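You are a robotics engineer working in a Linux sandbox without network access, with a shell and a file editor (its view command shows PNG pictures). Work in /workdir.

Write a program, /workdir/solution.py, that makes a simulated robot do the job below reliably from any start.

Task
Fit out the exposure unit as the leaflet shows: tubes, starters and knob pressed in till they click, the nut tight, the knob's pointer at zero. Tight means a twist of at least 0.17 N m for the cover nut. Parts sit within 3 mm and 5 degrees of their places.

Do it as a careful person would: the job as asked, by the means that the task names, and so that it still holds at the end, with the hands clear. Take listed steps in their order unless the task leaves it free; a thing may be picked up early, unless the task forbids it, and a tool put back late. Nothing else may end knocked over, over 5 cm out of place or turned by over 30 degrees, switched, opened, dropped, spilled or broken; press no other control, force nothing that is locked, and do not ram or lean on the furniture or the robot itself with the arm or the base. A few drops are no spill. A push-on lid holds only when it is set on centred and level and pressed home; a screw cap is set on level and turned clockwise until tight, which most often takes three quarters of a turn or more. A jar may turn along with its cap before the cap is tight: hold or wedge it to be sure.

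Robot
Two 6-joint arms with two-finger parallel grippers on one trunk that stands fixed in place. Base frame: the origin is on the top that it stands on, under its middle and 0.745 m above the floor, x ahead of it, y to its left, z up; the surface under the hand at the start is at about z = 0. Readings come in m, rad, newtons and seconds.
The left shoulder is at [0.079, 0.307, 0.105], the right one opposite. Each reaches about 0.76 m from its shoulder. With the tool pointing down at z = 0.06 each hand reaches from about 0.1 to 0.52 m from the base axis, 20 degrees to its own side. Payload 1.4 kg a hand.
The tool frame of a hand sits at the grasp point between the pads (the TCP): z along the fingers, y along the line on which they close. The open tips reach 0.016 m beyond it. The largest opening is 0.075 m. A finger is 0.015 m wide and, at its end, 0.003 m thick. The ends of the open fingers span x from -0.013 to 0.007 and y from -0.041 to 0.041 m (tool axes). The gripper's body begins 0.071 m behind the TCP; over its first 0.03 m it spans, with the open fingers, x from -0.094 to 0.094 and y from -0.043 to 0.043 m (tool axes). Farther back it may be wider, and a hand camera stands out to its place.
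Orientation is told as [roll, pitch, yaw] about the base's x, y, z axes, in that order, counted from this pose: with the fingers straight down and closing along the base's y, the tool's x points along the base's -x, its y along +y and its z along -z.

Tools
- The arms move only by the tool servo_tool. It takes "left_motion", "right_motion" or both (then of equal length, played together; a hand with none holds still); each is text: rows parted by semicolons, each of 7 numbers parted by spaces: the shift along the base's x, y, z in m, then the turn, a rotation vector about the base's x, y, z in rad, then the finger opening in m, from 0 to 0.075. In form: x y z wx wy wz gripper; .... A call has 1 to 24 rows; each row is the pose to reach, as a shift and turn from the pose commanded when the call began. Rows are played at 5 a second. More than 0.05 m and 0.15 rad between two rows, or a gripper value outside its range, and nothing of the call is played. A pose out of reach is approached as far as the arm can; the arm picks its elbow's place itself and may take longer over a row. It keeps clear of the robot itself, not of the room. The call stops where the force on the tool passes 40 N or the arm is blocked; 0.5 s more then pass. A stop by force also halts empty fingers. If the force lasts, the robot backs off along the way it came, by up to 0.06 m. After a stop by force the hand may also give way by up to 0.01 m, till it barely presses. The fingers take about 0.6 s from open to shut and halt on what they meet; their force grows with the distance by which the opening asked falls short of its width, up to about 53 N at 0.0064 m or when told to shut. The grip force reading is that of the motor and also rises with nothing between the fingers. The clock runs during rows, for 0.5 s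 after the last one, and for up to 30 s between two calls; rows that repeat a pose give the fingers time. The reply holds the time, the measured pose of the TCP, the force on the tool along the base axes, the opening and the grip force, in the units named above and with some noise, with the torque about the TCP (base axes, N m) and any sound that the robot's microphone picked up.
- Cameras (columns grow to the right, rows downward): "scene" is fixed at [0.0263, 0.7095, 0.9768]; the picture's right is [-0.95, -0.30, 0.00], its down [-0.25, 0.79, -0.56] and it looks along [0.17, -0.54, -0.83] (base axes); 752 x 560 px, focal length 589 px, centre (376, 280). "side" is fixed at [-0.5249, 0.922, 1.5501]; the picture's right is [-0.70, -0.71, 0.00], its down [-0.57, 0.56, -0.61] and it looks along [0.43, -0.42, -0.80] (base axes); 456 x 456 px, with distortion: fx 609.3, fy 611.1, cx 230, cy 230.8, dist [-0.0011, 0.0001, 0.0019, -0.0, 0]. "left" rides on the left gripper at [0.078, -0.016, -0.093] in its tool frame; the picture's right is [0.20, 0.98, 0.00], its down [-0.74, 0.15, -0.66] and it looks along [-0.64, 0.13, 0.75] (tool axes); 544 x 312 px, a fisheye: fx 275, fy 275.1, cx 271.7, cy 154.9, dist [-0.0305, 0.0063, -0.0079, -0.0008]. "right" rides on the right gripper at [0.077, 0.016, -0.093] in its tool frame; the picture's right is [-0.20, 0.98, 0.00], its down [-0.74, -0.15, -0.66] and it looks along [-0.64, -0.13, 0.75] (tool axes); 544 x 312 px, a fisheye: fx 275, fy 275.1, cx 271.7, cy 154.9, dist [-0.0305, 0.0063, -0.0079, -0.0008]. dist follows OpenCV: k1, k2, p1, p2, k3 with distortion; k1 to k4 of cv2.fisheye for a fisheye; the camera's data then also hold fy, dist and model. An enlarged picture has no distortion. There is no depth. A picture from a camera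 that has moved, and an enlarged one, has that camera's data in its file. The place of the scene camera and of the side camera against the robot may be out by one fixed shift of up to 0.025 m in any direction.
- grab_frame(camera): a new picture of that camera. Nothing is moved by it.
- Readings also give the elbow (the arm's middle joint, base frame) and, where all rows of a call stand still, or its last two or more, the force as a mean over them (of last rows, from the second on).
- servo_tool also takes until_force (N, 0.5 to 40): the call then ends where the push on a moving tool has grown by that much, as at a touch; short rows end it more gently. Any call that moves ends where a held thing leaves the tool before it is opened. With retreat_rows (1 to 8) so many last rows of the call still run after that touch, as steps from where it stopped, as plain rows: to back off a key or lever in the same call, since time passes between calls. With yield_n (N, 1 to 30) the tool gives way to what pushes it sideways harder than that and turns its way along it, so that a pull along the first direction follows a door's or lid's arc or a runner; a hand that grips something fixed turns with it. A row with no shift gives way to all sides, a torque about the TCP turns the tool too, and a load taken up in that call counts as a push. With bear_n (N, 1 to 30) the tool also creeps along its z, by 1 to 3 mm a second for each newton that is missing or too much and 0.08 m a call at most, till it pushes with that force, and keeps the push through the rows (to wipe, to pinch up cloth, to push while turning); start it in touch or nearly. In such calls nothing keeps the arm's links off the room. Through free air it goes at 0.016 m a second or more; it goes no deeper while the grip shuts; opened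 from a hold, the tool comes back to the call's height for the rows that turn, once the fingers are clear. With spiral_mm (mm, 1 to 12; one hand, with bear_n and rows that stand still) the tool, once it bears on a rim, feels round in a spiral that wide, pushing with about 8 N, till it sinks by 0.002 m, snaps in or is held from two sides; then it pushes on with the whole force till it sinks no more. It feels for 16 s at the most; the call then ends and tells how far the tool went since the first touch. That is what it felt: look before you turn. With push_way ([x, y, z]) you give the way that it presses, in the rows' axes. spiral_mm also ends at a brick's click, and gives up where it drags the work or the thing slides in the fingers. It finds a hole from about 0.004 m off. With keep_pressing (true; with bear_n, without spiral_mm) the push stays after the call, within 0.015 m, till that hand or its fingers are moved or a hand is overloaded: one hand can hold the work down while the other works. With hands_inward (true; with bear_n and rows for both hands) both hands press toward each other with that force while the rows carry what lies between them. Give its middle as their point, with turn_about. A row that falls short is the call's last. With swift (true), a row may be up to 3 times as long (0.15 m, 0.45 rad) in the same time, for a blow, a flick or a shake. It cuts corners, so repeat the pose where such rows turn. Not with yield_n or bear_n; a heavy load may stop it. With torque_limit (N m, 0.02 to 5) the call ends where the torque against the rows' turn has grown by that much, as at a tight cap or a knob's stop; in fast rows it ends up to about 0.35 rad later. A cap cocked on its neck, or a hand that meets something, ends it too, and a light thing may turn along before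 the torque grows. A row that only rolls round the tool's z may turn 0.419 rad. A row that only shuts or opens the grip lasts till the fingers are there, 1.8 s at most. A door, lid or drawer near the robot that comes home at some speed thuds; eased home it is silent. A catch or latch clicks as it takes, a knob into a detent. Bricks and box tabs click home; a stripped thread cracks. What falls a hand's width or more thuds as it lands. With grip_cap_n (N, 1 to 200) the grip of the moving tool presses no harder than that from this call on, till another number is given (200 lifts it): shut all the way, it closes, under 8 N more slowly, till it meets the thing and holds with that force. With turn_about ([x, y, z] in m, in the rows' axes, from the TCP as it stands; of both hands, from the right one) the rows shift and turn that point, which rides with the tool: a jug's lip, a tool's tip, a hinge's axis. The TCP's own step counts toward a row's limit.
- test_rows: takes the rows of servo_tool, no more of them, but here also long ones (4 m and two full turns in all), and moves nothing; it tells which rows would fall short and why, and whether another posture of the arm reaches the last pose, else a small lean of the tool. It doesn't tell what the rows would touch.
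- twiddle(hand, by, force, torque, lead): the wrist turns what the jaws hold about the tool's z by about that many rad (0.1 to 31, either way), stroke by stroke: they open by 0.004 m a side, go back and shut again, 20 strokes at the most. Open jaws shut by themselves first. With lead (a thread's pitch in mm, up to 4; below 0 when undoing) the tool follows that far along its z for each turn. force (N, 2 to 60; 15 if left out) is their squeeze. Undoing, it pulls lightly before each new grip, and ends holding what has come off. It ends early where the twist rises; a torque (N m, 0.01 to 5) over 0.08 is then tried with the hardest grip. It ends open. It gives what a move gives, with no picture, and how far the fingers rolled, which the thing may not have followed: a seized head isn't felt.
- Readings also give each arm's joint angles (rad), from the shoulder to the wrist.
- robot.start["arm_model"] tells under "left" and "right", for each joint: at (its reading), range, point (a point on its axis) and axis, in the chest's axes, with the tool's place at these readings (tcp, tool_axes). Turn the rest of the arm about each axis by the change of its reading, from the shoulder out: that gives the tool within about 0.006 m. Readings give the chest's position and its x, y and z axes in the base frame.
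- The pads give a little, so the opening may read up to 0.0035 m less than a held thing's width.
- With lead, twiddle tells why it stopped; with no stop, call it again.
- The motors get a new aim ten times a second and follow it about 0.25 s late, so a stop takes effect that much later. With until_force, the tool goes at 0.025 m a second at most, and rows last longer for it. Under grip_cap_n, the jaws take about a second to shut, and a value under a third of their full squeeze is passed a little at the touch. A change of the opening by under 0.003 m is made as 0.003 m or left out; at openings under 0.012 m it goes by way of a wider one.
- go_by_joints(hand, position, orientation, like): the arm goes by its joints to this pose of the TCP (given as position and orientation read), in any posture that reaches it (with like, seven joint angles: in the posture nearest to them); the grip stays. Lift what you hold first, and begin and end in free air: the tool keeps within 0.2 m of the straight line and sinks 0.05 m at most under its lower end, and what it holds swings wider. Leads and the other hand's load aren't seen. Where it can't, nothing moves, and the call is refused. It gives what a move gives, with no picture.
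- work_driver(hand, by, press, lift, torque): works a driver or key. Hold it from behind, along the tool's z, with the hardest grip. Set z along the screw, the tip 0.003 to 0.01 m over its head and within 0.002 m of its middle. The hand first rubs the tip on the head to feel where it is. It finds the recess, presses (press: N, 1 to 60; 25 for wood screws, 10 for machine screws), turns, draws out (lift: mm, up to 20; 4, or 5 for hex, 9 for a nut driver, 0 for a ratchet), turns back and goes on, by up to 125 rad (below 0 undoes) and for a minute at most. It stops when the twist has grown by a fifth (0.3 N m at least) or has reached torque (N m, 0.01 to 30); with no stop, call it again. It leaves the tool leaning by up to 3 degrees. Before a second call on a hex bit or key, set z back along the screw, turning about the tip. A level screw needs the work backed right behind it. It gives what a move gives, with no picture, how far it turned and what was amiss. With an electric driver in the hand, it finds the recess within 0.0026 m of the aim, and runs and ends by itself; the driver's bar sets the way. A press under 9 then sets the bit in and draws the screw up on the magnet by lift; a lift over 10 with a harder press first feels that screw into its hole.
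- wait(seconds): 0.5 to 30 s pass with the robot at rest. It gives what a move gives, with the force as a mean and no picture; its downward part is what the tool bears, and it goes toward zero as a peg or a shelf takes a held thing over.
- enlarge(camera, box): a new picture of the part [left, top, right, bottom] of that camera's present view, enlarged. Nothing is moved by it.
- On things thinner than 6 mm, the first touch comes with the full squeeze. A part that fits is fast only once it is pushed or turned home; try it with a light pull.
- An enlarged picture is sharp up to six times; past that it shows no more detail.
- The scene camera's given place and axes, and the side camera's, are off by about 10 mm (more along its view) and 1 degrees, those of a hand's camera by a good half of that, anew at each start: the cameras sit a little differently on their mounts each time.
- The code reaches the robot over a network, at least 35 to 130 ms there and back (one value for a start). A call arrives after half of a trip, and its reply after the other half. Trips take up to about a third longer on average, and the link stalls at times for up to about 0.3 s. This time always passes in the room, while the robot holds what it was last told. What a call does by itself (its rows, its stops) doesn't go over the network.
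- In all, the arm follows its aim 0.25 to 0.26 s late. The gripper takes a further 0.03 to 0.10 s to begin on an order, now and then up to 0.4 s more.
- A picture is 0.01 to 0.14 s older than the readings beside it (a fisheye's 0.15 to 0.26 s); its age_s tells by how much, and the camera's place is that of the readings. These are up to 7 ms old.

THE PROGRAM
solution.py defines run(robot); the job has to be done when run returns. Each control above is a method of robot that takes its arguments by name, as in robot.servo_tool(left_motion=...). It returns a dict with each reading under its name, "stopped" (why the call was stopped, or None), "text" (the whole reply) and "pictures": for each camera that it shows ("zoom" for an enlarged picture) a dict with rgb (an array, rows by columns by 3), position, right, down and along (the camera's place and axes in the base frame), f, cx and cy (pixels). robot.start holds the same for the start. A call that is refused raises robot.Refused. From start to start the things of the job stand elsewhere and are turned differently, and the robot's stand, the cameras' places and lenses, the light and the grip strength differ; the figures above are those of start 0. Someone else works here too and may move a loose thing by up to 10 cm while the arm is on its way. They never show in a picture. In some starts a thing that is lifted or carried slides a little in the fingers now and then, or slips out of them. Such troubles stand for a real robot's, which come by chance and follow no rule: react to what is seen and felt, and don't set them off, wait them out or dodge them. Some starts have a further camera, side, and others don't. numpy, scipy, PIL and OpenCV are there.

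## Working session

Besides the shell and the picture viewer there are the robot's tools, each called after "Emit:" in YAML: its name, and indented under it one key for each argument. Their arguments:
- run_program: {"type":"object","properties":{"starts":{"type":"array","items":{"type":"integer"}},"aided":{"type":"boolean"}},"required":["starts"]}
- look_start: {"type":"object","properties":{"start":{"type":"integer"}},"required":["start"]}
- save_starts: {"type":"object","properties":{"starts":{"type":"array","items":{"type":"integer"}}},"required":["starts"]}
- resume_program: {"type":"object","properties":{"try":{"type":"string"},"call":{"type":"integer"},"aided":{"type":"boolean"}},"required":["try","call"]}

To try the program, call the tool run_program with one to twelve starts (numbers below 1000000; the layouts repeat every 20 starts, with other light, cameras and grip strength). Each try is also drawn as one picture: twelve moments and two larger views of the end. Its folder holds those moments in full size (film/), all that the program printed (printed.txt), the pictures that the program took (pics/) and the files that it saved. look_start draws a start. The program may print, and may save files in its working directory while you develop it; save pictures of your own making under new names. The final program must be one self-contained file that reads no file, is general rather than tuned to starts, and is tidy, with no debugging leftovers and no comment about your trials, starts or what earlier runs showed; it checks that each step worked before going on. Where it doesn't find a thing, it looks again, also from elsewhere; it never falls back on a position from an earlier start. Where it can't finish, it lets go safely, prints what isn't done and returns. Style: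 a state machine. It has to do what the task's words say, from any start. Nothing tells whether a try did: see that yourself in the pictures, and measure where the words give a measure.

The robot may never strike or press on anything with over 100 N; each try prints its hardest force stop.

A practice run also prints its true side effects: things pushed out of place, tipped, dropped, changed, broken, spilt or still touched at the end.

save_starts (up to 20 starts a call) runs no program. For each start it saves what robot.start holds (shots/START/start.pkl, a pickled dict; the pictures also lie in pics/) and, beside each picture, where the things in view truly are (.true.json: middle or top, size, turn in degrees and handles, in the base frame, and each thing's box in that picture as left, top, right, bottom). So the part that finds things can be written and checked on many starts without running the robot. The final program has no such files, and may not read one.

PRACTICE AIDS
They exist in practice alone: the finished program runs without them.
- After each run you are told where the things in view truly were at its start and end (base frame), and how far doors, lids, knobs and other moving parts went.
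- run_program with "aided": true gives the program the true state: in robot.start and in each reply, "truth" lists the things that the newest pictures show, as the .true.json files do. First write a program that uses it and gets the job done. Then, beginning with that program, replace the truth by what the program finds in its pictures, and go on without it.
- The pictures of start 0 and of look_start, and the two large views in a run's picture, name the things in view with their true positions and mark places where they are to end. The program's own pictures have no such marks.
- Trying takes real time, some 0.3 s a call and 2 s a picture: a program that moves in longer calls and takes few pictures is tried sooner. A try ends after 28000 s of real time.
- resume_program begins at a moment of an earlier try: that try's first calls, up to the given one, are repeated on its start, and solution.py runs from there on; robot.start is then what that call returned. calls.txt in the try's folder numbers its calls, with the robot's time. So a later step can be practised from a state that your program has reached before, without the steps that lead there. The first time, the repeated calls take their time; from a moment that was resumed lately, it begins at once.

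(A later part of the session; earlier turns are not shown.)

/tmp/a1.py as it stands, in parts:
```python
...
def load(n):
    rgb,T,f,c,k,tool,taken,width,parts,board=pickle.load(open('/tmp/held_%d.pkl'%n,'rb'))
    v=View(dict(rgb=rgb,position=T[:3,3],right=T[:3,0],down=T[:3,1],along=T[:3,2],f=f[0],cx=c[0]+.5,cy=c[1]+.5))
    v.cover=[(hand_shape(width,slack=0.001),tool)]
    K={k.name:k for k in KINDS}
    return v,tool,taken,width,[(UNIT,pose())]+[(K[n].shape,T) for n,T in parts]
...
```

```bash
cd /workdir; grep -h "STATE fetch.*reflector" runs/019_start*/log.txt runs/020_start*/log.txt | cut -c1-200;  grep -h -A12 "STATE fetch.*reflector" runs/020_start6/log.txt | grep fingers; python3 - <<'E'
import json
for n in (8,11,4,9,10):
    print(n,[(t['name'],t['centre'],t['yaw']) for t in json.load(open(f'/workdir/shots/{n}/pics/000_scene.true.json'))['things'] if t['name'] in ('reflector','exposure unit','timer cover')])
E
```

```text
[61] STATE fetch t 210 cpu 93 reflector right cost 2.7 (142.8 -399.1 12.0) -> (0.0 41.0 18.0) grip (0.0 -22.8 9.4) z [ 0.      0.4067 -0.9135]
[61] STATE fetch t 188 cpu 70 reflector right cost 1.9 (99.7 -433.6 12.0) -> (0.0 41.0 18.0) grip (0.0 41.9 9.7) z [ 0.      0.2756 -0.9613]
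[60] STATE fetch t 208 cpu 94 reflector right cost 3.9 (110.9 -378.6 12.0) -> (0.0 41.0 18.0) grip (0.0 36.3 8.9) z [ 0.      0.5299 -0.848 ]
[58] STATE fetch t 215 cpu 99 reflector right cost 9.8 (144.6 -407.8 12.0) -> (93.3 -401.3 12.0) grip (0.0 2.8 9.4) z [ 0.2924 -0.2827 -0.9135]
[80] STATE fetch t 268 cpu 108 reflector left cost 2.9 (92.4 -401.0 12.0) -> (0.0 41.0 18.0) grip (0.0 -43.7 8.9) z [-0.     -0.5299 -0.848 ]
[62] STATE fetch t 204 cpu 83 reflector right cost 2.5 (60.9 -399.5 12.0) -> (0.0 41.0 18.0) grip (0.0 22.8 9.4) z [ 0.      0.4067 -0.9135]
[60] STATE fetch t 204 cpu 89 reflector right cost 2.2 (154.7 -378.7 12.0) -> (0.0 41.0 18.0) grip (0.0 -22.8 9.4) z [ 0.      0.4067 -0.9135]
[52] STATE fetch t 183 cpu 93 reflector right cost 10.6 (108.1 -438.4 12.0) -> (-205.7 -179.6 12.0) grip (0.0 -37.2 9.4) z [ 0.3945  0.0992 -0.9135]
[71] STATE fetch t 237 cpu 102 reflector left cost 0.6 (-207.0 -180.4 12.0) -> (0.0 41.0 18.0) grip (0.0 19.0 9.9) z [-0.     -0.1392 -0.9903]
[54] STATE fetch t 183 cpu 82 reflector right cost 2.3 (102.0 -445.4 14.9) -> (0.0 41.0 18.0) grip (0.0 -22.8 9.4) z [ 0.      0.4067 -0.9135]
[74] STATE fetch t 284 cpu 135 reflector right cost 11.1 (88.1 -429.4 12.0) -> (-236.6 -48.7 12.0) grip (0.0 -37.2 9.4) z [ 0.373   0.1623 -0.9135]
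[96] STATE fetch t 335 cpu 143 reflector left cost 0.7 (-235.9 -47.5 12.0) -> (0.0 41.0 18.0) grip (0.0 -1.0 9.9) z [-0.     -0.1392 -0.9903]
[51] STATE fetch t 170 cpu 77 reflector left cost 3.9 (72.2 -408.8 12.0) -> (0.0 41.0 18.0) grip (0.0 -43.7 8.9) z [-0.     -0.5299 -0.848 ]
[62] STATE fetch t 246 cpu 128 reflector left cost 14.7 (84.7 -391.6 12.0) -> (-292.2 443.0 12.0) grip (0.0 44.5 8.4) z [ 0.2546  0.5902 -0.766 ]
[88] STATE fetch t 327 cpu 150 reflector left cost 1.0 (-291.2 445.4 12.0) -> (0.0 41.0 18.0) grip (0.0 1.9 9.7) z [ 0.     -0.2756 -0.9613]
[60] STATE fetch t 208 cpu 95 reflector right cost 6.2 (87.5 -433.8 12.0) -> (0.0 41.0 18.0) grip (0.0 -43.7 8.9) z [ 0.      0.5299 -0.848 ]
[60] STATE fetch t 183 cpu 64 reflector right cost 2.7 (143.2 -399.0 12.0) -> (0.0 41.0 18.0) grip (0.0 -22.8 9.4) z [ 0.      0.4067 -0.9135]
[63] STATE fetch t 188 cpu 63 reflector right cost 2.5 (60.9 -399.4 12.0) -> (0.0 41.0 18.0) grip (0.0 -22.8 9.4) z [ 0.      0.4067 -0.9135]
[55] STATE fetch t 160 cpu 55 reflector right cost 2.5 (110.5 -396.6 12.0) -> (0.0 41.0 18.0) grip (0.0 -22.8 9.4) z [ 0.      0.4067 -0.9135]
[60] STATE fetch t 173 cpu 57 reflector right cost 9.4 (75.9 -436.9 12.0) -> (60.5 -399.7 12.0) grip (0.0 -1.0 9.9) z [ 0.0555 -0.1276 -0.9903]
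[81] STATE fetch t 232 cpu 66 reflector left cost 2.3 (61.3 -398.3 12.0) -> (0.0 41.0 18.0) grip (0.0 43.7 8.9) z [ 0.     -0.5299 -0.848 ]
[51] STATE fetch t 149 cpu 60 reflector right cost 18.9 (104.9 -451.1 15.5) -> (44.6 -381.2 12.0) grip (0.0 2.8 9.4) z [ 0.0836  0.3981 -0.9135]
[70] STATE fetch t 196 cpu 73 reflector right cost 10.2 (44.1 -381.5 12.0) -> (-224.9 -145.1 12.0) grip (0.0 37.2 9.4) z [ 0.3798  0.1454 -0.9135]
[93] STATE fetch t 242 cpu 81 reflector left cost 0.7 (-227.2 -143.5 12.0) -> (0.0 41.0 18.0) grip (0.0 0.0 10.0) z [ 0.  0. -1.]
[52] STATE fetch t 150 cpu 57 reflector right cost 10.6 (107.3 -438.5 12.0) -> (-205.7 -179.6 12.0) grip (0.0 -37.2 9.4) z [ 0.3945  0.0992 -0.9135]
[73] STATE fetch t 203 cpu 65 reflector left cost 0.6 (-205.7 -178.9 12.0) -> (0.0 41.0 18.0) grip (0.0 -19.0 9.9) z [ 0.     -0.1392 -0.9903]
[54] STATE fetch t 163 cpu 59 reflector right cost 2.3 (103.1 -446.0 14.6) -> (0.0 41.0 18.0) grip (0.0 -22.8 9.4) z [ 0.      0.4067 -0.9135]
[51] STATE fetch t 150 cpu 54 reflector right cost 9.3 (83.5 -445.4 13.6) -> (48.6 -309.0 12.0) grip (0.0 -2.8 9.4) z [ 0.3353 -0.2302 -0.9135]
[74] STATE fetch t 216 cpu 63 reflector left cost 1.8 (48.9 -310.4 12.0) -> (0.0 41.0 18.0) grip (0.0 41.9 9.7) z [ 0.     -0.2756 -0.9613]
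[61] STATE fetch t 189 cpu 68 reflector right cost 22.4 (152.4 -381.7 23.0) -> (84.0 -327.3 12.0) grip (0.0 -36.3 8.9) z [ 0.2928 -0.4417 -0.848 ]
[54] STATE fetch t 153 cpu 53 reflector right cost 8.3 (121.3 -418.8 12.0) -> (59.8 -398.1 12.0) grip (0.0 -1.9 9.7) z [ 0.132  -0.242  -0.9613]
[73] STATE fetch t 203 cpu 62 reflector left cost 1.8 (57.8 -397.4 12.0) -> (0.0 41.0 18.0) grip (0.0 42.8 9.4) z [ 0.     -0.4067 -0.9135]
[58] STATE fetch t 169 cpu 56 reflector right cost 2.0 (103.5 -412.2 12.0) -> (0.0 41.0 18.0) grip (0.0 36.3 8.9) z [ 0.      0.5299 -0.848 ]
[77] STATE fetch t 214 cpu 63 reflector right cost 2.1 (106.8 -414.1 12.0) -> (0.0 41.0 18.0) grip (0.0 41.9 9.7) z [ 0.      0.2756 -0.9613]
[60] STATE fetch t 172 cpu 59 reflector right cost 1.9 (121.9 -387.6 12.0) -> (0.0 41.0 18.0) grip (0.0 36.3 8.9) z [ 0.      0.5299 -0.848 ]
[58]   fingers right (np.float64(0.018000000000000002),) width 0.0179 0.0 moved (0.4 0.4 0.3)(-0.1 -0.1 0.4)
[62]   fingers right (0, 200) width 0.0056 51.9 moved (-0.6 0.3 -1.2)(0.1 0.2 -0.1)
[78]   fingers left (np.float64(0.018000000000000002),) width 0.0185 0.0 moved (1.4 -2.4 0.7)(-0.4 -0.4 0.0)
[86]   fingers left (0, 200) width 0.0056 51.9 moved (-0.3 -0.4 0.1)(0.0 -0.0 -0.0)
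8 [('reflector', [0.467, -0.283, 0.021], -108.0), ('timer cover', [0.44, -0.067, 0.022], -90.0), ('exposure unit', [0.38, 0.15, 0.042], -90.0)]
11 [('reflector', [0.523, -0.155, 0.021], 17.0), ('timer cover', [0.44, 0.033, 0.022], -90.0), ('exposure unit', [0.38, 0.25, 0.042], -90.0)]
4 [('reflector', [0.538, -0.217, 0.021], -93.0), ('timer cover', [0.195, 0.077, 0.022], 178.0), ('exposure unit', [0.38, 0.15, 0.042], -90.0)]
9 [('reflector', [0.503, -0.334, 0.021], -97.0), ('timer cover', [0.44, -0.167, 0.022], -90.0), ('exposure unit', [0.38, 0.05, 0.042], -90.0)]
10 [('reflector', [0.491, -0.319, 0.021], 90.0), ('timer cover', [0.44, -0.167, 0.022], -90.0), ('exposure unit', [0.38, 0.05, 0.042], -90.0)]
```

```bash
cd /workdir; ls; wc -l src/*; cat build.sh; cat /tmp/m1.py
```

```text
M.pkl
build.sh
calib_unit.py
calib_unit2.py
calib_views.pkl
ck.py
devlib.py
dv.py
e_tmp.py
ed.py
err1.py
err2.py
err3.py
exp1.py
exp2.py
exp3.py
exp4.py
exp5.py
expA.py
expB.py
expC.py
expD.py
expE.py
expF.py
expG.py
expH.py
expcommon.py
gs.py
mont.py
pics
rp.py
runs
shots
solution.py
src
stairs.pkl
start0
t1.py
t10.py
t11.py
t12.py
t15.py
t2.py
t3.py
t4.py
t5.py
t6.py
t7.py
t8.py
t9.py
ta.py
tg.py
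tk.py
tp.py
tr.py
tubes.py
    98 src/a_base.py
   358 src/b_vision.py
   183 src/c_models.py
    77 src/d_linkage.py
    43 src/dev.py
   157 src/devtail.py
   301 src/e_arm.py
   201 src/f_plan.py
   179 src/f_search.py
   465 src/g_skills.py
   218 src/h_job.py
    36 src/kin.py
  2316 total
#!/bin/sh
cd /workdir; : > solution.py
for f in src/[a-z]_*.py; do cat $f >> solution.py; printf '\n\n' >> solution.py; done
[ -n "$1" ] && cat src/devtail.py "$@" >> solution.py
python3 -c "compile(open('/workdir/solution.py').read(),'s','exec')" && wc -l solution.py
exec(open('/workdir/tp.py').read().split("if __name__")[0])
Arm.would_reach=lambda a,p,o: a.room(p).min()>=0
Job.travel=lambda *a: None
rng=np.random.default_rng(int(sys.argv[3]) if sys.argv[3:] else 0); kind=globals()[sys.argv[1]]; bad=tot=0
for n in range(20):
  U,parts=truth_parts(json.load(open(f'/workdir/shots/{n}/pics/000_scene.true.json'))['things'])
  b=Job(Fake(n)); b.parts=[Part(k,T,KNOWN,None) for k,T in parts]
  def put(a,links): a.q=links-a.bias(links); a.q=links-a.bias(a.q); a.aim=a.q.copy()
  for a in b.arms: a.base=pose(-U); put(a,a.parked)
  for k in KINDS[:KINDS.index(kind)]:
      for part,s in zip([p for p in b.parts if p.kind is k],k.seats): part.T=s; part.seat=s
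  mine=[p for p in b.parts if p.kind is kind]
  if not mine: continue
  done=0
  for trial in range(200):
    part=mine[rng.integers(len(mine))]; T0=part.T; ter=b.terrain(without=part)
    T=moved(T0,rot(EZ*rng.uniform(0,6.3))@EX*rng.uniform(0.04,0.1))
    P=apply(T,kind.cloud); lv=ter.maps[0.002][ter.cells(P)].max()
    stand=apply(b.arms[0].base,POSTS)
    if lv>0 or STAND.contains(apply(inv(b.arms[0].base),P),0.005).any(): continue
    part.T=kind.resting(T[:3,:3],*T[:2,3],lv); t0=time.time()
    m=Move(b,part,kind.seats); tot+=1
    if m.cost>15: bad+=np.isinf(m.cost); print(n,kind.name,'at base',((part.T[:3,3]+U)*1000).round(),'yaw %.0f up %.0f'%(yaw_of(T)/DEG,T[2,2]),'cost %.1f'%m.cost,flush=True)
    part.T=T0; done+=1
    if done==int(sys.argv[2]): break
print(kind.name,bad,'of',tot)
```

```bash
cd /workdir; cat src/f_plan.py
```

```text
# ---------------------------------------------------------------- planning

SPARE = 0.012
CHANCE = np.random.default_rng(2)


def cheapness(option):
    """Sorts options, each a cost and what it buys."""
    return option[0]


class Terrain:
    """Height maps of all that stands on the table, grown sideways by several margins."""

    CELL, CORNER, SIZE = 0.002, np.array([-0.7, -0.9]), (600, 950)
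    MARGINS = (0.002, 0.004, 0.008, 0.014, 0.024, 0.05)

    def __init__(self, pieces):
        top, self.maps, reached = np.full(self.SIZE, TABLE, np.float32), {}, 0
        for P in sorted(pieces, key=lambda P: P[:, 2].max()):
            corners = np.rint((P[:, :2] - self.CORNER) / self.CELL).astype(np.int32)
            cv2.fillConvexPoly(top, cv2.convexHull(corners[:, ::-1].copy()), float(P[:, 2].max()))
        for margin in (0, *self.MARGINS):
            ticks = np.arange(-round((margin - reached) / self.CELL), round((margin - reached) / self.CELL) + 1)
            top = cv2.dilate(top, (np.hypot(*np.meshgrid(ticks, ticks)) <= ticks[-1] + 0.45).astype(np.uint8))
            self.maps[margin], reached = top.ravel(), margin

    def cells(self, P):
        i, j = np.moveaxis(np.rint((P[..., :2] - self.CORNER) / self.CELL).astype(int), -1, 0)
        return np.clip(i, 0, self.SIZE[0] - 1) * self.SIZE[1] + np.clip(j, 0, self.SIZE[1] - 1)

    def headroom(self, P, margins):
        """For each margin, the least height of the points over the map grown by it."""
        cells = self.cells(P)
        return np.array([(P[..., 2] - self.maps[margin][cells]).min(-1) for margin in margins])

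    def clearance(self, P):
        """About how near the points come to anything, up to the widest margin."""
        return np.minimum(self.headroom(P, self.MARGINS).T, self.MARGINS).max(-1)


def arm_points(arm, links):
    """Points along the middle of the forearm and the wrist."""
    places = apply(arm.base, arm.linkage.joints(links)[0])
    return np.concatenate([np.linspace(places[..., k, :], places[..., k + 1, :], 5, axis=-2) for k in (2, 3)], -2)


def rate(arm, terrain, tools, opening, lift):
    """What it costs to work at each of the tool poses: infinite where it is out of reach or blocked."""
    if len(tools) > 20000:
        return np.concatenate([rate(arm, terrain, half, opening, lift) for half in np.array_split(tools, 2)])
    links = arm.links_for(tools)
    room = np.minimum(arm.room(links), arm.room(arm.links_for(raised(tools, lift))))
    cost = np.interp(room, (0.05, 0.1, 0.2, 0.4), (3.5, 1.4, 0.55, 0), left=np.inf) + 1.2 * (1 + tools[:, 2, 2])
    usable, (fingers, body) = np.flatnonzero(np.isfinite(cost)), hand_points(opening)
    for k in np.array_split(usable, 1 + len(usable) // 1500):
        cost[k] += np.interp(terrain.clearance(apply_all(tools[k], body)), (0.004, 0.008, 0.014, 0.024), (4, 1.5, 0.5, 0), left=np.inf)
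        cost[k] += np.where(terrain.clearance(arm_points(arm, links[k])) < 0.05, np.inf, 0)
        k = k[np.isfinite(cost[k])]
        blocked = terrain.headroom(apply_all(tools[k], fingers), (0, 0.002, 0.004, 0.008)) < 0.001
        cost[k] += np.where(blocked[0], np.inf, (4, 1, 0.3) @ blocked[1:])
    return cost


def rate_grips(arm, terrain, kind, sites, lift):
    """The cost of each grip (columns) at each of the part's poses (rows)."""
    cost = np.zeros((len(sites), len(kind.grips)))
    for width in np.unique(kind.widths):
        chosen = kind.widths == width
        cost[:, chosen] = rate(arm, terrain, combine(sites, kind.grips[chosen]), width + SPARE, lift).reshape(len(sites), -1)
    return cost


def rest_sites(terrain, kind, count):
    """Poses in which the part can be put down on free ground, and what it costs to let go of it in each."""
    attitudes = [(LYING if kind is TUBE else np.eye(3), 0.0)]
    if kind.small:
        attitudes += [(LYING, 0.0), *[(rot(EY * lean * DEG), (lean / 12) ** 2) for lean in (7, 14, 20)]]
    if kind is KNOB:
        attitudes = [(R @ spin[:3, :3], cost) for R, cost in attitudes + attitudes[1:2] for spin in spins(24)]
    samples = CHANCE.uniform((-0.3, -0.5, 0), (0.25, 0.45, 2 * np.pi), (5 * count, 3))
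    chosen = CHANCE.integers(len(attitudes), size=len(samples))
    lying = np.array([kind.resting(R, 0, 0, 0) for R, _ in attitudes])[chosen]
    sites = np.array([pose((x, y, 0), yaw=yaw) for x, y, yaw in samples]) @ lying
    around = terrain.maps[0][terrain.cells(sites[:, None, :2, 3] + 0.025 * spins(8)[:, :2, 0])]
    level = terrain.maps[0.004][terrain.cells(apply_all(sites, kind.cloud))].max(1)
    sites[:, 2, 3] += level
    uneven = around.min(1) < level
    crowded = terrain.headroom(apply_all(sites, kind.cloud), (0.008, 0.014, 0.024)) < -0.001
    free = (level <= 0) & ~crowded[0] & (~uneven | kind.broad)
    costs = np.array([cost for _, cost in attitudes])[chosen] + 0.5 * crowded.sum(0) + uneven
    return sites[free][:count], costs[free][:count]


class Move:
    """One pick and one place: which arm takes the part with which grip, by which way it comes, and where it puts it."""

    REGRASP = 6.0

    def __init__(self, bench, part, seats, whim=0.0):
        """Plans the first move of the cheapest way of the part to one of the seats; whim varies the grip."""
        kind, arms = part.kind, bench.arms
        ground, terrains = bench.terrain(without=part), [bench.terrain(arm, part) for arm in arms]
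        starts, goals = kind.tidy(part.T) @ kind.turns, raised(combine(np.array(seats), kind.turns), kind.drop)
        leaning = np.arccos(np.clip(-(goals[0] @ kind.grips)[:, 2, 2], -1, 1)) > kind.lean
        dislike = kind.costs + whim * CHANCE.random((len(arms), len(kind.grips)))

        def costs(sites, lift, terrains=terrains):
            return np.stack([rate_grips(arm, terrain, kind, sites, lift) for arm, terrain in zip(arms, terrains)], 1)

        taking, sites, putting = costs(starts, 0.05) + dislike, goals, costs(goals, kind.lift) + np.where(leaning, np.inf, 0)
        if (taking.min(0) + putting.min(0)).min() > self.REGRASP + 1:
            rests, release = rest_sites(ground, kind, 150000 // len(kind.grips))
            release += 4 * norm(rests[:, :3, 3] - part.T[:3, 3], axis=1)
            cramped = [terrain.headroom(apply_all(rests, kind.cloud), [0.008])[0] < -0.001 for terrain in terrains]
            there = costs(rests, 0.05) + np.where(cramped, np.inf, 0).T[..., None]
            for _ in range(2):
                onward = (there + putting.min(0)).min((1, 2)) + release + self.REGRASP
                putting = np.vstack([putting[:len(goals)], there + onward[:, None, None]])
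            sites = np.vstack([goals, rests])
        total = taking + putting.min(0)
        close = np.isinf(total).all()
        if close:
            away = unit(min((part.T[:3, 3] - apply(arms[0].base, POSTS)) * (1, 1, 0), key=norm))
            leaning_away = -(starts[:, None] @ kind.grips)[:, None, :, :3, 2] @ away
            total = costs(starts, 0, [ground, ground]) + dislike + putting.min(0) + 30 * (1 - leaning_away)
        for s, a, g in zip(*np.unravel_index(np.argsort(total, axis=None)[:120], total.shape)):
            self.cost, self.arm, self.width, site = total[s, a, g], arms[a], kind.widths[g], putting[:, a, g].argmin()
            self.start, self.grip, self.end = starts[s], kind.grips[g], sites[site]
            self.seat = seats[site // len(kind.turns)] if site < len(goals) else None
            self.way = np.array([0.05 * EZ, 0 * EZ])
            if not close or np.isinf(self.cost) or self.slants_in(bench, ground, terrains[a], 0.08 / (1 + whim) ** 2):
                return
        self.cost = np.inf

    def backed_off(self, tool, share):
        """The tool pose, taken back by a share of the way that it comes by."""
        return moved(tool, *(share * self.way))

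    def slants_in(self, bench, ground, terrain, beyond):
        """Takes a slanting way to a grip close by the robot's own body; tells whether it is free and the robot allows it."""
        arm, tool = self.arm, self.start @ self.grip
        out = unit(-tool[:3, 2] * (1, 1, 0))
        self.way = np.array([0.08 * out + 0.04 * EZ, 16 * DEG * np.cross(out, EZ)])
        tools = np.array([self.backed_off(tool, share) for share in (1, 0.7, 0.4, 0, -beyond)])
        if np.isinf(rate(arm, terrain, tools[:1], WIDE, 0)[0] + rate(arm, ground, tools[1:3], self.width + SPARE, 0).sum()):
            return False
        bench.travel(arm, arm.parked)
        return arm.would_reach(arm.links_for(tools), self.width + SPARE)


def lifted(arm, links, height):
    """The joint angles with the tool that much higher, leaning outward as far as the arm needs."""
    T, across = raised(arm.tool_at(links), height), arm.linkage.joints(links)[1][1] @ arm.base[:3, :3].T
    options = arm.links_for(np.array([moved(T, turn=-lean * DEG * across) for lean in (0, 8, 16, 24, 32, 40)]))
    return next(iter(options[arm.room(options) > 0.05]), links)


def route(arm, terrain, goal):
    """The joint angles by way of which the arm gets to the goal, low and with the hand and its load clear of all."""
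    if not arm.room(goal) > -0.02:
        raise Trouble(f"the {arm.name} arm cannot reach there")
    here, (fingers, body) = arm.links, hand_points(arm.width)
    cloud = np.vstack([fingers[::3], body, *([apply(arm.grip, arm.held.kind.cloud)] if arm.held else [])])

    def leg(a, b, upright=False):
        """The cost of going from a to b; straight up from a, or out of a tight spot, it only has to get no nearer to things."""
        links = np.linspace(a, b, 2 + int(np.abs(b - a).sum() / 0.05))
        P = apply_all(arm.tool_at(links), cloud)
        clear = np.minimum(terrain.clearance(P), terrain.clearance(arm_points(arm, links)) - 0.026)
        worst = clear.min() + upright * max(0.024 - clear[0], 0)
        way_out = a is here and clear.min() > clear[0] - 0.001 and clear[-1] > 0.004
        length = norm(np.diff(P, axis=0), axis=2).mean(1).sum()
        risk = np.interp(worst, (0.0039, 0.008, 0.014, 0.024), (4, 0.8, 0.2, 0), left=9 if way_out else np.inf)
        return (length + 0.05) * (1 + 3 * P[..., 2].mean() * bool(arm.held)) + risk

    def rises(links):
        steps = [lifted(arm, links, height) for height in (0.015, 0.03, 0.05, 0.08, 0.12)]
        return [(0.0, [links]), *[(leg(links, up, True), [links, up]) for up in steps if up is not links]]

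    starts, ends = rises(here), rises(goal)
    ways = [(c + leg(a[-1], b[-1]) + d, a + b[::-1]) for (c, a), (d, b) in itertools.product(starts, ends)]
    direct = norm(gap(arm.tool_at(goal), arm.tool)[:3]) + 0.1 * np.abs(goal - here).sum()
    for count in (60, 200) if min(cost for cost, _ in ways) > 2 * direct + 0.3 else ():
        between = arm.tool_at(here + CHANCE.uniform(0.1, 0.9, (6 * count, 1)) * (goal - here))
        nudges = CHANCE.normal((0, 0, 0.04, 0, 0, 0), (0.06, 0.06, 0.03, 0.1, 0.1, 0.25), (6 * count, 6))
        vias = arm.links_for(np.array([moved(T, nudge[:3], nudge[3:]) for T, nudge in zip(between, nudges)]))
        vias = vias[arm.room(vias) > 0.03]
        vias = vias[terrain.clearance(apply_all(arm.tool_at(vias), cloud)) > 0.013][:count]
        outward, homeward = ([min(((cost + leg(way[-1], via), way + [via]) for cost, way in side), key=cheapness) for via in vias]
                             for side in (starts, ends))
        ways += [(c + d, a + b[-2::-1]) for (c, a), (d, b) in zip(outward, homeward)]
        if min(cost for cost, _ in ways) > 3:
            pairs = itertools.product(*[[entry for entry in side if entry[0] < np.inf][:25] for side in (outward, homeward)])
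            ways += [(c + leg(a[-1], b[-1]) + d, a + b[::-1]) for (c, a), (d, b) in pairs]
        if min(cost for cost, _ in ways) < 3:
            break
    cost, way = min(ways, key=cheapness)
    if not np.isfinite(cost):
        raise Trouble(f"the {arm.name} arm has no free way")
    return way[1:]
```

```bash
cd /workdir; cat src/a_base.py src/c_models.py
```

```text
import itertools
import re

import cv2
import numpy as np
from scipy import ndimage
from scipy.spatial.transform import Rotation

# ---------------------------------------------------------------- rigid motions

DEG = np.pi / 180
EX, EY, EZ = np.eye(3)
DOWN = np.diag([-1.0, 1.0, -1.0])
norm = np.linalg.norm


def rot(v):
    return cv2.Rodrigues(np.asarray(v, float))[0]


def rotvec(R):
    return Rotation.from_matrix(R).as_rotvec()


def unit(v):
    return v / (norm(v, axis=-1, keepdims=True) + 1e-12)


def pose(p=(0, 0, 0), R=None, yaw=0.0):
    T = np.eye(4)
    T[:3, :3] = rot(EZ * yaw) if R is None else R
    T[:3, 3] = p
    return T


def inv(T):
    return np.linalg.inv(T)


def apply(T, P):
    return np.asarray(P, float) @ T[:3, :3].T + T[:3, 3]


def apply_all(poses, P):
    return P @ np.swapaxes(poses[:, :3, :3], 1, 2) + poses[:, None, :3, 3]


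def raised(T, height):
    return pose(EZ * height) @ T


def moved(T, shift=(0, 0, 0), turn=(0, 0, 0)):
    """T shifted, and turned about its own origin, along the axes of the outer frame."""
    return pose(T[:3, 3] + shift, rot(turn) @ T[:3, :3])


def spins(count):
    return np.array([pose(yaw=2 * np.pi * k / count) for k in range(count)])


def combine(A, B):
    return (A[:, None] @ B[None]).reshape(-1, 4, 4)


def gap(A, B):
    """The shift and turn that take pose B to pose A."""
    return np.r_[A[:3, 3] - B[:3, 3], rotvec(A[:3, :3] @ B[:3, :3].T)]


def yaw_of(T):
    return np.arctan2(T[1, 0], T[0, 0])


def squared_up(R):
    u, _, v = np.linalg.svd(R)
    return u @ v


def turn_onto(a, b):
    """The shortest rotation that takes direction a to direction b."""
    axis = np.cross(a, b)
    return rot(unit(axis) * np.arctan2(norm(axis), a @ b))


def spread(shift, turn, R=np.eye(3)):
    """Covariance of a pose from its deviations (m, degrees) along the axes R."""
    S = np.r_[np.broadcast_to(shift, 3), np.broadcast_to(turn, 3) * DEG]
    B = np.kron(np.eye(2), R)
    return B @ np.diag(S ** 2) @ B.T


def lever(arm):
    """Maps a shift and turn at one point to those of a point that lies `arm` from it."""
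    B = np.eye(6)
    B[:3, 3:] = np.cross(np.eye(3), arm).T
    return B


# ---------------------------------------------------------------- the kit and the hand
# The world frame is the unit's: its origin is the unit's middle on the board's top, x points away from the robot.

TABLE = -0.009
FLOOR, RIM, LEDGE = 0.006, 0.055, 0.047
LAMP_BAY, TIMER_BAY = 0.041, -0.122
HOLDERS, SOCKETS = (-0.067, -0.029, 0.029, 0.067), (-0.069, -0.024, 0.024, 0.069)
SIDES = [*[box(s * 0.096, s * 0.1, -0.165, 0.165, 0, RIM, BLUE) for s in (-1, 1)],
         *[box(-0.1, 0.1, s * 0.161, s * 0.165, 0, RIM, BLUE) for s in (-1, 1)], box(-0.096, 0.096, -0.083, -0.079, FLOOR, RIM, BLUE)]


def unit_shape():
    blocks = [*SIDES, box(-0.1, 0.1, -0.165, 0.165, 0, FLOOR, BLUE),
              box(-0.096, 0.096, -0.079, -0.074, FLOOR, LEDGE, BLUE), box(-0.096, 0.096, 0.156, 0.161, FLOOR, LEDGE, BLUE)]
    for s in (-1, 1):
        blocks.append(box(s * 0.089, s * 0.096, -0.161, -0.083, FLOOR, LEDGE, BLUE))
        mouth, end, back = LAMP_BAY + s * np.array([0.094, 0.1073, 0.112])
        for x in HOLDERS:
            blocks += [box(x - 0.012, x + 0.012, mouth, back, FLOOR, 0.0194, WHITE),
                       box(x - 0.012, x + 0.012, end, back, FLOOR, 0.0318, WHITE)]
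            blocks += [box(x + k * 0.0085, x + k * 0.012, mouth, back, FLOOR, 0.0318, WHITE) for k in (-1, 1)]
    rounds = [(0, TIMER_BAY, 0.003, 0, FLOOR, 0.066, STEEL)]
    for x in SOCKETS:
        rounds += [(x, TIMER_BAY, 0.0145, 0.0111, FLOOR, 0.016, WHITE), (x, TIMER_BAY, 0.0111, 0, FLOOR, 0.008, WHITE)]
    return Shape(blocks, rounds)


UNIT = unit_shape()
SHELL = Shape([*SIDES, box(-0.096, 0.096, -0.161, 0.161, 0, LEDGE, HAND)])  # what shows of the unit whatever is in it

TIP, FRONT = 0.016, 0.006
FINGER = [(0, 0.0113, 0, 0.0029), (0.0243, 0.0325, 0.0004, 0.0066), (0.044, 0.0498, 0.0016, 0.013),
          (0.058, 0.07, 0.002, 0.019), (0.066, 0.098, 0.0025, 0.0235), (0.085, 0.098, 0.0025, 0.024)]
MOUNT = pose((0.0773, -0.016, -0.093), rot((-0.5995, -0.488, 1.3037)))


def hand_shape(opening, shown=0, slack=0.0):
    """The hand in the tool frame, grown by `slack`; the `shown` pieces nearest to the tips count as a model to fit.

    FINGER lists a finger's sections: height over the tip, width, inner face and outer face."""
    blocks = [box(-0.092, 0.012, -0.052, 0.052, -0.095, -0.066, HAND)]
    for side in (-1, 1):
        cuts = [(TIP - h + slack, (FRONT - width - slack, FRONT + h / 60 + slack, side * (opening / 2 + inner - slack),
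                                   side * (opening / 2 + outer + slack))) for h, width, inner, outer in FINGER]
        blocks += [wedge(*a, *b, BLACK if k < shown else HAND) for k, (a, b) in enumerate(zip(cuts, cuts[1:]))]
    return Shape(blocks)


def hand_points(opening):
    """Points on the underside of the hand in the tool frame: those of the fingers, and those of the body."""
    h = np.r_[np.arange(0, 0.03, 0.003), np.arange(0.03, 0.07, 0.005)]
    width, inner, outer = (np.interp(h, *np.array(FINGER)[:, [0, k]].T) for k in (1, 2, 3))
    lines = [(0, inner), (1, inner), (0, outer), (0.5, outer), (1, outer)]
    fingers = [np.c_[FRONT - back * width, side * (opening / 2 + y), TIP - h] for back, y in lines for side in (-1, 1)]
    rail = itertools.product((-0.092, -0.06, -0.025, 0.012), np.linspace(-0.052, 0.052, 9), [-0.068])
    camera = itertools.product((0.066, 0.08), (-0.03, -0.015, 0, 0.015, 0.03), [-0.076])
    behind = itertools.product([0.094], (-0.03, -0.015, 0, 0.015, 0.03), [-0.092])
    return np.vstack(fingers), np.array([*rail, *camera, *behind, (0.03, 0, -0.1), (0.05, 0, -0.095)])


def grips(points, closing, approach, tilts, depth):
    """Tool poses that pinch at the points, with the tips `depth` past them, tilted about the closing direction."""
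    poses = []
    for point, y, tilt in itertools.product(points, (np.array(closing), -np.array(closing)), tilts):
        z = rot(y * tilt * DEG) @ approach
        poses.append(pose(point + z * (depth - TIP), np.c_[np.cross(y, z), y, z]))
    return np.array(poses)


class Kind:
    """A kind of part: its model, where it can be gripped, and where and how it goes into the unit.

    paint: the colour by which it is spotted. turns: the motions that leave the part as it is.
    grips: families of tool poses, each with the width between the pads and a cost for holding badly.
    Heights over the seat: from `lift` it comes straight down, at `entry` it first meets the unit, under `home` it is
    in, and at `drop` it is let go. guides: the rims that it has to pass (height, direction, dip, leeway).
    A part without guides is a round fit: a peg, or else it has a bore that goes over a pin."""

    def __init__(self, name, paint, shape, grips, turns, seats, lift, entry, home, drop=0.0, guides=(), peg=False,
                 clicks=False, lean=35, weight=0.2):
        self.name, self.paint, self.shape, self.turns, self.seats = name, paint, shape, turns, seats
        self.lift, self.entry, self.home, self.drop = lift, entry, home, drop
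        self.guides, self.peg, self.clicks, self.lean = guides, peg, clicks, lean * DEG
        self.weight, self.radius = weight, norm(shape.points, axis=1).max()
        self.round, self.small, self.broad = len(turns) > 2, self.radius < 0.05, np.all(shape.hi[:2] > 0.03)
        self.cloud = shape.points[np.unique(np.round(shape.points / min(self.radius / 4, 0.008)), axis=0, return_index=True)[1]]
        if self.broad:
            underside = np.mgrid[shape.lo[0]:shape.hi[0]:0.018, shape.lo[1]:shape.hi[1]:0.018, shape.lo[2]:0:1]
            self.cloud = np.vstack([self.cloud, underside.reshape(3, -1).T])
        free = [(G, width, cost) for width, cost, poses in grips for G in poses
                if not shape.contains(apply(G, np.vstack(hand_points(width + 0.004))), 0.0005).any()]
        self.grips, self.widths, costs = (np.array(column) for column in zip(*free))
        self.costs = costs + 12 * norm(self.grips[:, :3, 3] * (1, 1, self.round), axis=1) * (not self.small)

    def nearest(self, T, other):
        """Of the poses that look just like T, the one nearest to the other."""
        T = min(T @ self.turns, key=lambda turned: norm(turned[:3, 2 * self.round:3] - other[:3, 2 * self.round:3]))
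        return pose(T[:3, 3], turn_onto(other[:3, 2], T[:3, 2]) @ other[:3, :3]) if self.round else T

    def lies_in(self, T, seat):
        """Whether a part at T has entered the seat, though it may not be home."""
        off = gap(T, self.nearest(seat, T))
        return norm(off[:2]) < 0.005 and -0.008 < off[2] < self.home + 0.002 and norm(off[3:5]) < 8 * DEG

    def tidy(self, T):
        """The pose of a round part with its x axis upward, so that its grips come out level."""
        if not self.round or abs(T[2, 2]) > 0.999:
            return T
        y = unit(np.cross(T[:3, 2], EZ))
        return pose(T[:3, 3], np.c_[np.cross(y, T[:3, 2]), y, T[:3, 2]])

    def resting(self, R, x, y, level):
        """The pose with this attitude in which the part just touches the level."""
        return pose((x, y, level - (self.shape.points @ R[2]).min()), R)


TILTS, STEEP = np.arange(-40, 41, 8), np.r_[-np.arange(46, 181, 7), np.arange(46, 181, 7)]
ALONG_Y, LYING = np.c_[EZ, EX, EY], np.c_[EZ, -EY, EX]


def round_grips(height):
    return np.vstack([grips([EZ * height], EY, -EZ, TILTS, 0.007), grips([EZ * height], EY, -EZ, STEEP, 0.005)])


REFLECTOR = Kind(
    "reflector", STEEL,
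    Shape([box(-0.0945, 0.0945, -0.0925, 0.0925, -0.012, -0.011, STEEL), box(-0.0018, 0.0018, -0.0925, 0.0925, -0.011, 0.0115, STEEL),
           *[box(s * 0.093, s * 0.0945, -0.0925, 0.0925, -0.011, -0.0003, STEEL) for s in (-1, 1)]]),
    [(0.006, 0, grips([(0, y, 0.003) for y in (-0.04, -0.02, 0, 0.02, 0.04)], EX, -EZ, TILTS, 0.009))], spins(2),
    [pose((0, LAMP_BAY, FLOOR + 0.012))], lift=0.07, entry=RIM - FLOOR, home=0.006, weight=1.8,
    guides=[(0.049, EX, 0.0065, 0.003), (0.026, EY, 0.0055, 0.003)])
TUBE = Kind(
    "tube", VIOLET,
    Shape(rounds=[(0, 0, 0.00785, 0, -0.098, 0.098, VIOLET), (0, 0, 0.00785, 0, -0.106, -0.098, STEEL), (0, 0, 0.00785, 0, 0.098, 0.106, STEEL)]),
    [(0.015, cost, grips([EZ * z for z in (-0.048, 0, 0.048)], EY, -EX, TILTS, depth)) for depth, cost in ((0.007, 0), (0.004, 1))],
    np.array([pose(R=rot(EX * flip) @ rot(EZ * roll)) for flip in (0, np.pi) for roll in (0, -0.15, 0.15)]),
    [pose((x, LAMP_BAY, 0.0277), ALONG_Y) for x in HOLDERS], lift=0.04, entry=0.012, home=0.005, clicks=True,
    guides=[(0.012, EY, 0.0045, 0.005)])
STARTER = Kind(
    "starter", GREEN,
    Shape(rounds=[(0, 0, 0.01065, 0, -0.017, 0.0027, WHITE), (0, 0, 0.01065, 0, 0.0027, 0.0096, GREEN), (0, 0, 0.01065, 0, 0.0096, 0.017, WHITE)]),
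    [(0.021, 0, round_grips(0.01)), (0.035, 0, grips([EZ * 0], EZ, -EX, TILTS, 0.004))], spins(24),
    [pose((x, TIMER_BAY, 0.0255)) for x in SOCKETS], lift=0.045, entry=0.008, home=0.0045, peg=True, clicks=True)
COVER = Kind(
    "timer cover", BLACK,
    Shape([box(-0.095, 0.095, -0.038, 0.038, -0.013, -0.005, BLACK), box(0.03, 0.08, -0.0043, 0.0043, -0.005, 0.013, BLACK)],
          [(-0.056, 0, 0.0027, 0, -0.005, 0.005, STEEL), (0, 0, 0.0033, 0, -0.005, -0.0049, STEEL)]),
    [(0.0095, 0, grips([(x, 0, 0.005) for x in (0.038, 0.05)], EY, -EZ, TILTS, 0.007))], spins(1),
    [pose((0, TIMER_BAY, LEDGE + 0.013))], lift=0.035, entry=0.019, home=0.004, weight=1.2)
NUT = Kind(
    "nut", BRASS,
    Shape(rounds=[(0, 0, 0.0118, 0.0033, -0.003, 0.008, BRASS), (0, 0, 0.0075, 0.0033, -0.008, -0.003, BRASS)]),
    [(0.0232, 0, round_grips(0.003)), (0.0164, 0, grips([EZ * 0], EZ, -EX, TILTS, 0.004))], spins(24),
    [pose((0, TIMER_BAY, RIM + 0.008))], lift=0.025, entry=0.011, home=0.008, drop=0.004, lean=25)
POINTER = box(0.002, 0.0135, -0.0014, 0.0014, 0.0087, 0.009, WHITE)
KNOB_BODY = [(0, 0, 0.0148, 0.003, -0.009, 0, RED), (0, 0, 0.0148, 0, 0, 0.0087, RED)]
KNOB = Kind(
    "knob", RED,
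    Shape([POINTER], KNOB_BODY),
    [(0.03, 0, combine(spins(12)[:6], grips([EZ * 0.002], EY, -EZ, [-48, *TILTS, 48], 0.006))),
     (0.03, 1, combine(spins(24)[:12], grips([EZ * 0], EY, -EZ, np.outer((-1, 1), (55, 62, 90, 127, 135, 143)).flat, 0.004)))], spins(1),
    [pose((-0.056, TIMER_BAY, RIM + 0.009))], lift=0.025, entry=0.01, home=0.006, clicks=True)
PANE = Kind(
    "pane", BLACK,
    Shape([box(s * 0.083, s * 0.095, -0.119, 0.119, -0.009, 0.0087, BLACK) for s in (-1, 1)]
          + [box(-0.083, 0.083, s * 0.107, s * 0.119, -0.009, 0.0087, BLACK) for s in (-1, 1)]),
    [(0.012, 0, combine(spins(2), grips([(*middle + along * np.cross(across, EZ)[:2], 0.003 + abs(tilt) * 7e-5)], across, -EZ, [tilt], 0.006)))
     for middle, across in (((0.089, 0), EX), ((0, 0.113), EY)) for along in (-0.03, 0, 0.03) for tilt in TILTS],
    spins(2), [pose((0, LAMP_BAY, LEDGE + 0.009))], lift=0.03, entry=0.008, home=0.0055, drop=0.004, lean=41, weight=2.0,
    guides=[(0.008, EX + EY, 0.003, 0.003)])
KINDS = (REFLECTOR, TUBE, STARTER, COVER, NUT, KNOB, PANE)

BOARD_EDGES = (-0.195, 0.375, -0.47, 0.47)
BOARD = Shape([box(*BOARD_EDGES, TABLE, 0, GROUND)])
LEAFLET = Shape([box(0.17 + h / 2, 0.37, -0.215, 0.215, 0, h + 0.055, HAND) for h in (0, 0.055, 0.11, 0.165, 0.22)])
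WALLS = Shape([box(0.39, 0.5, -0.9, 1, 0, 1, HAND), box(-0.7, 0.5, -0.9, -0.68, 0, 1, HAND)])
TUBE_REST = Shape([box(-0.18, -0.04, y0, y1, 0, top, BLACK) for y0, y1, top in ((0.255, 0.395, 0.004), (0.255, 0.265, 0.018), (0.385, 0.395, 0.018))])
CRADLE = 0.0113
POSTS = np.array([(0, 0, 0), (0.06, 0.3, 0), (0.06, -0.3, 0)])  # the mast and the shoulders, in the robot's base frame
FEET = [box(0.02, 0.1, y - 0.1, y + 0.1, 0, 0.022, HAND) for y in POSTS[1:, 1]]
STAND = Shape(FEET, [(0, 0, 0.065, 0, 0, 0.3, HAND), *[(x, y, 0.055, 0, 0, 0.16, HAND) for x, y, _ in POSTS[1:]]])
KEEP_OUT = Shape(FEET, [(0, 0, 0.07, 0, 0, 0.3, HAND),
                        *[(x, y, r, 0, 0, top, HAND) for x, y, _ in POSTS[1:] for r, top in ((0.08, 0.12), (0.07, 0.17))]])
```

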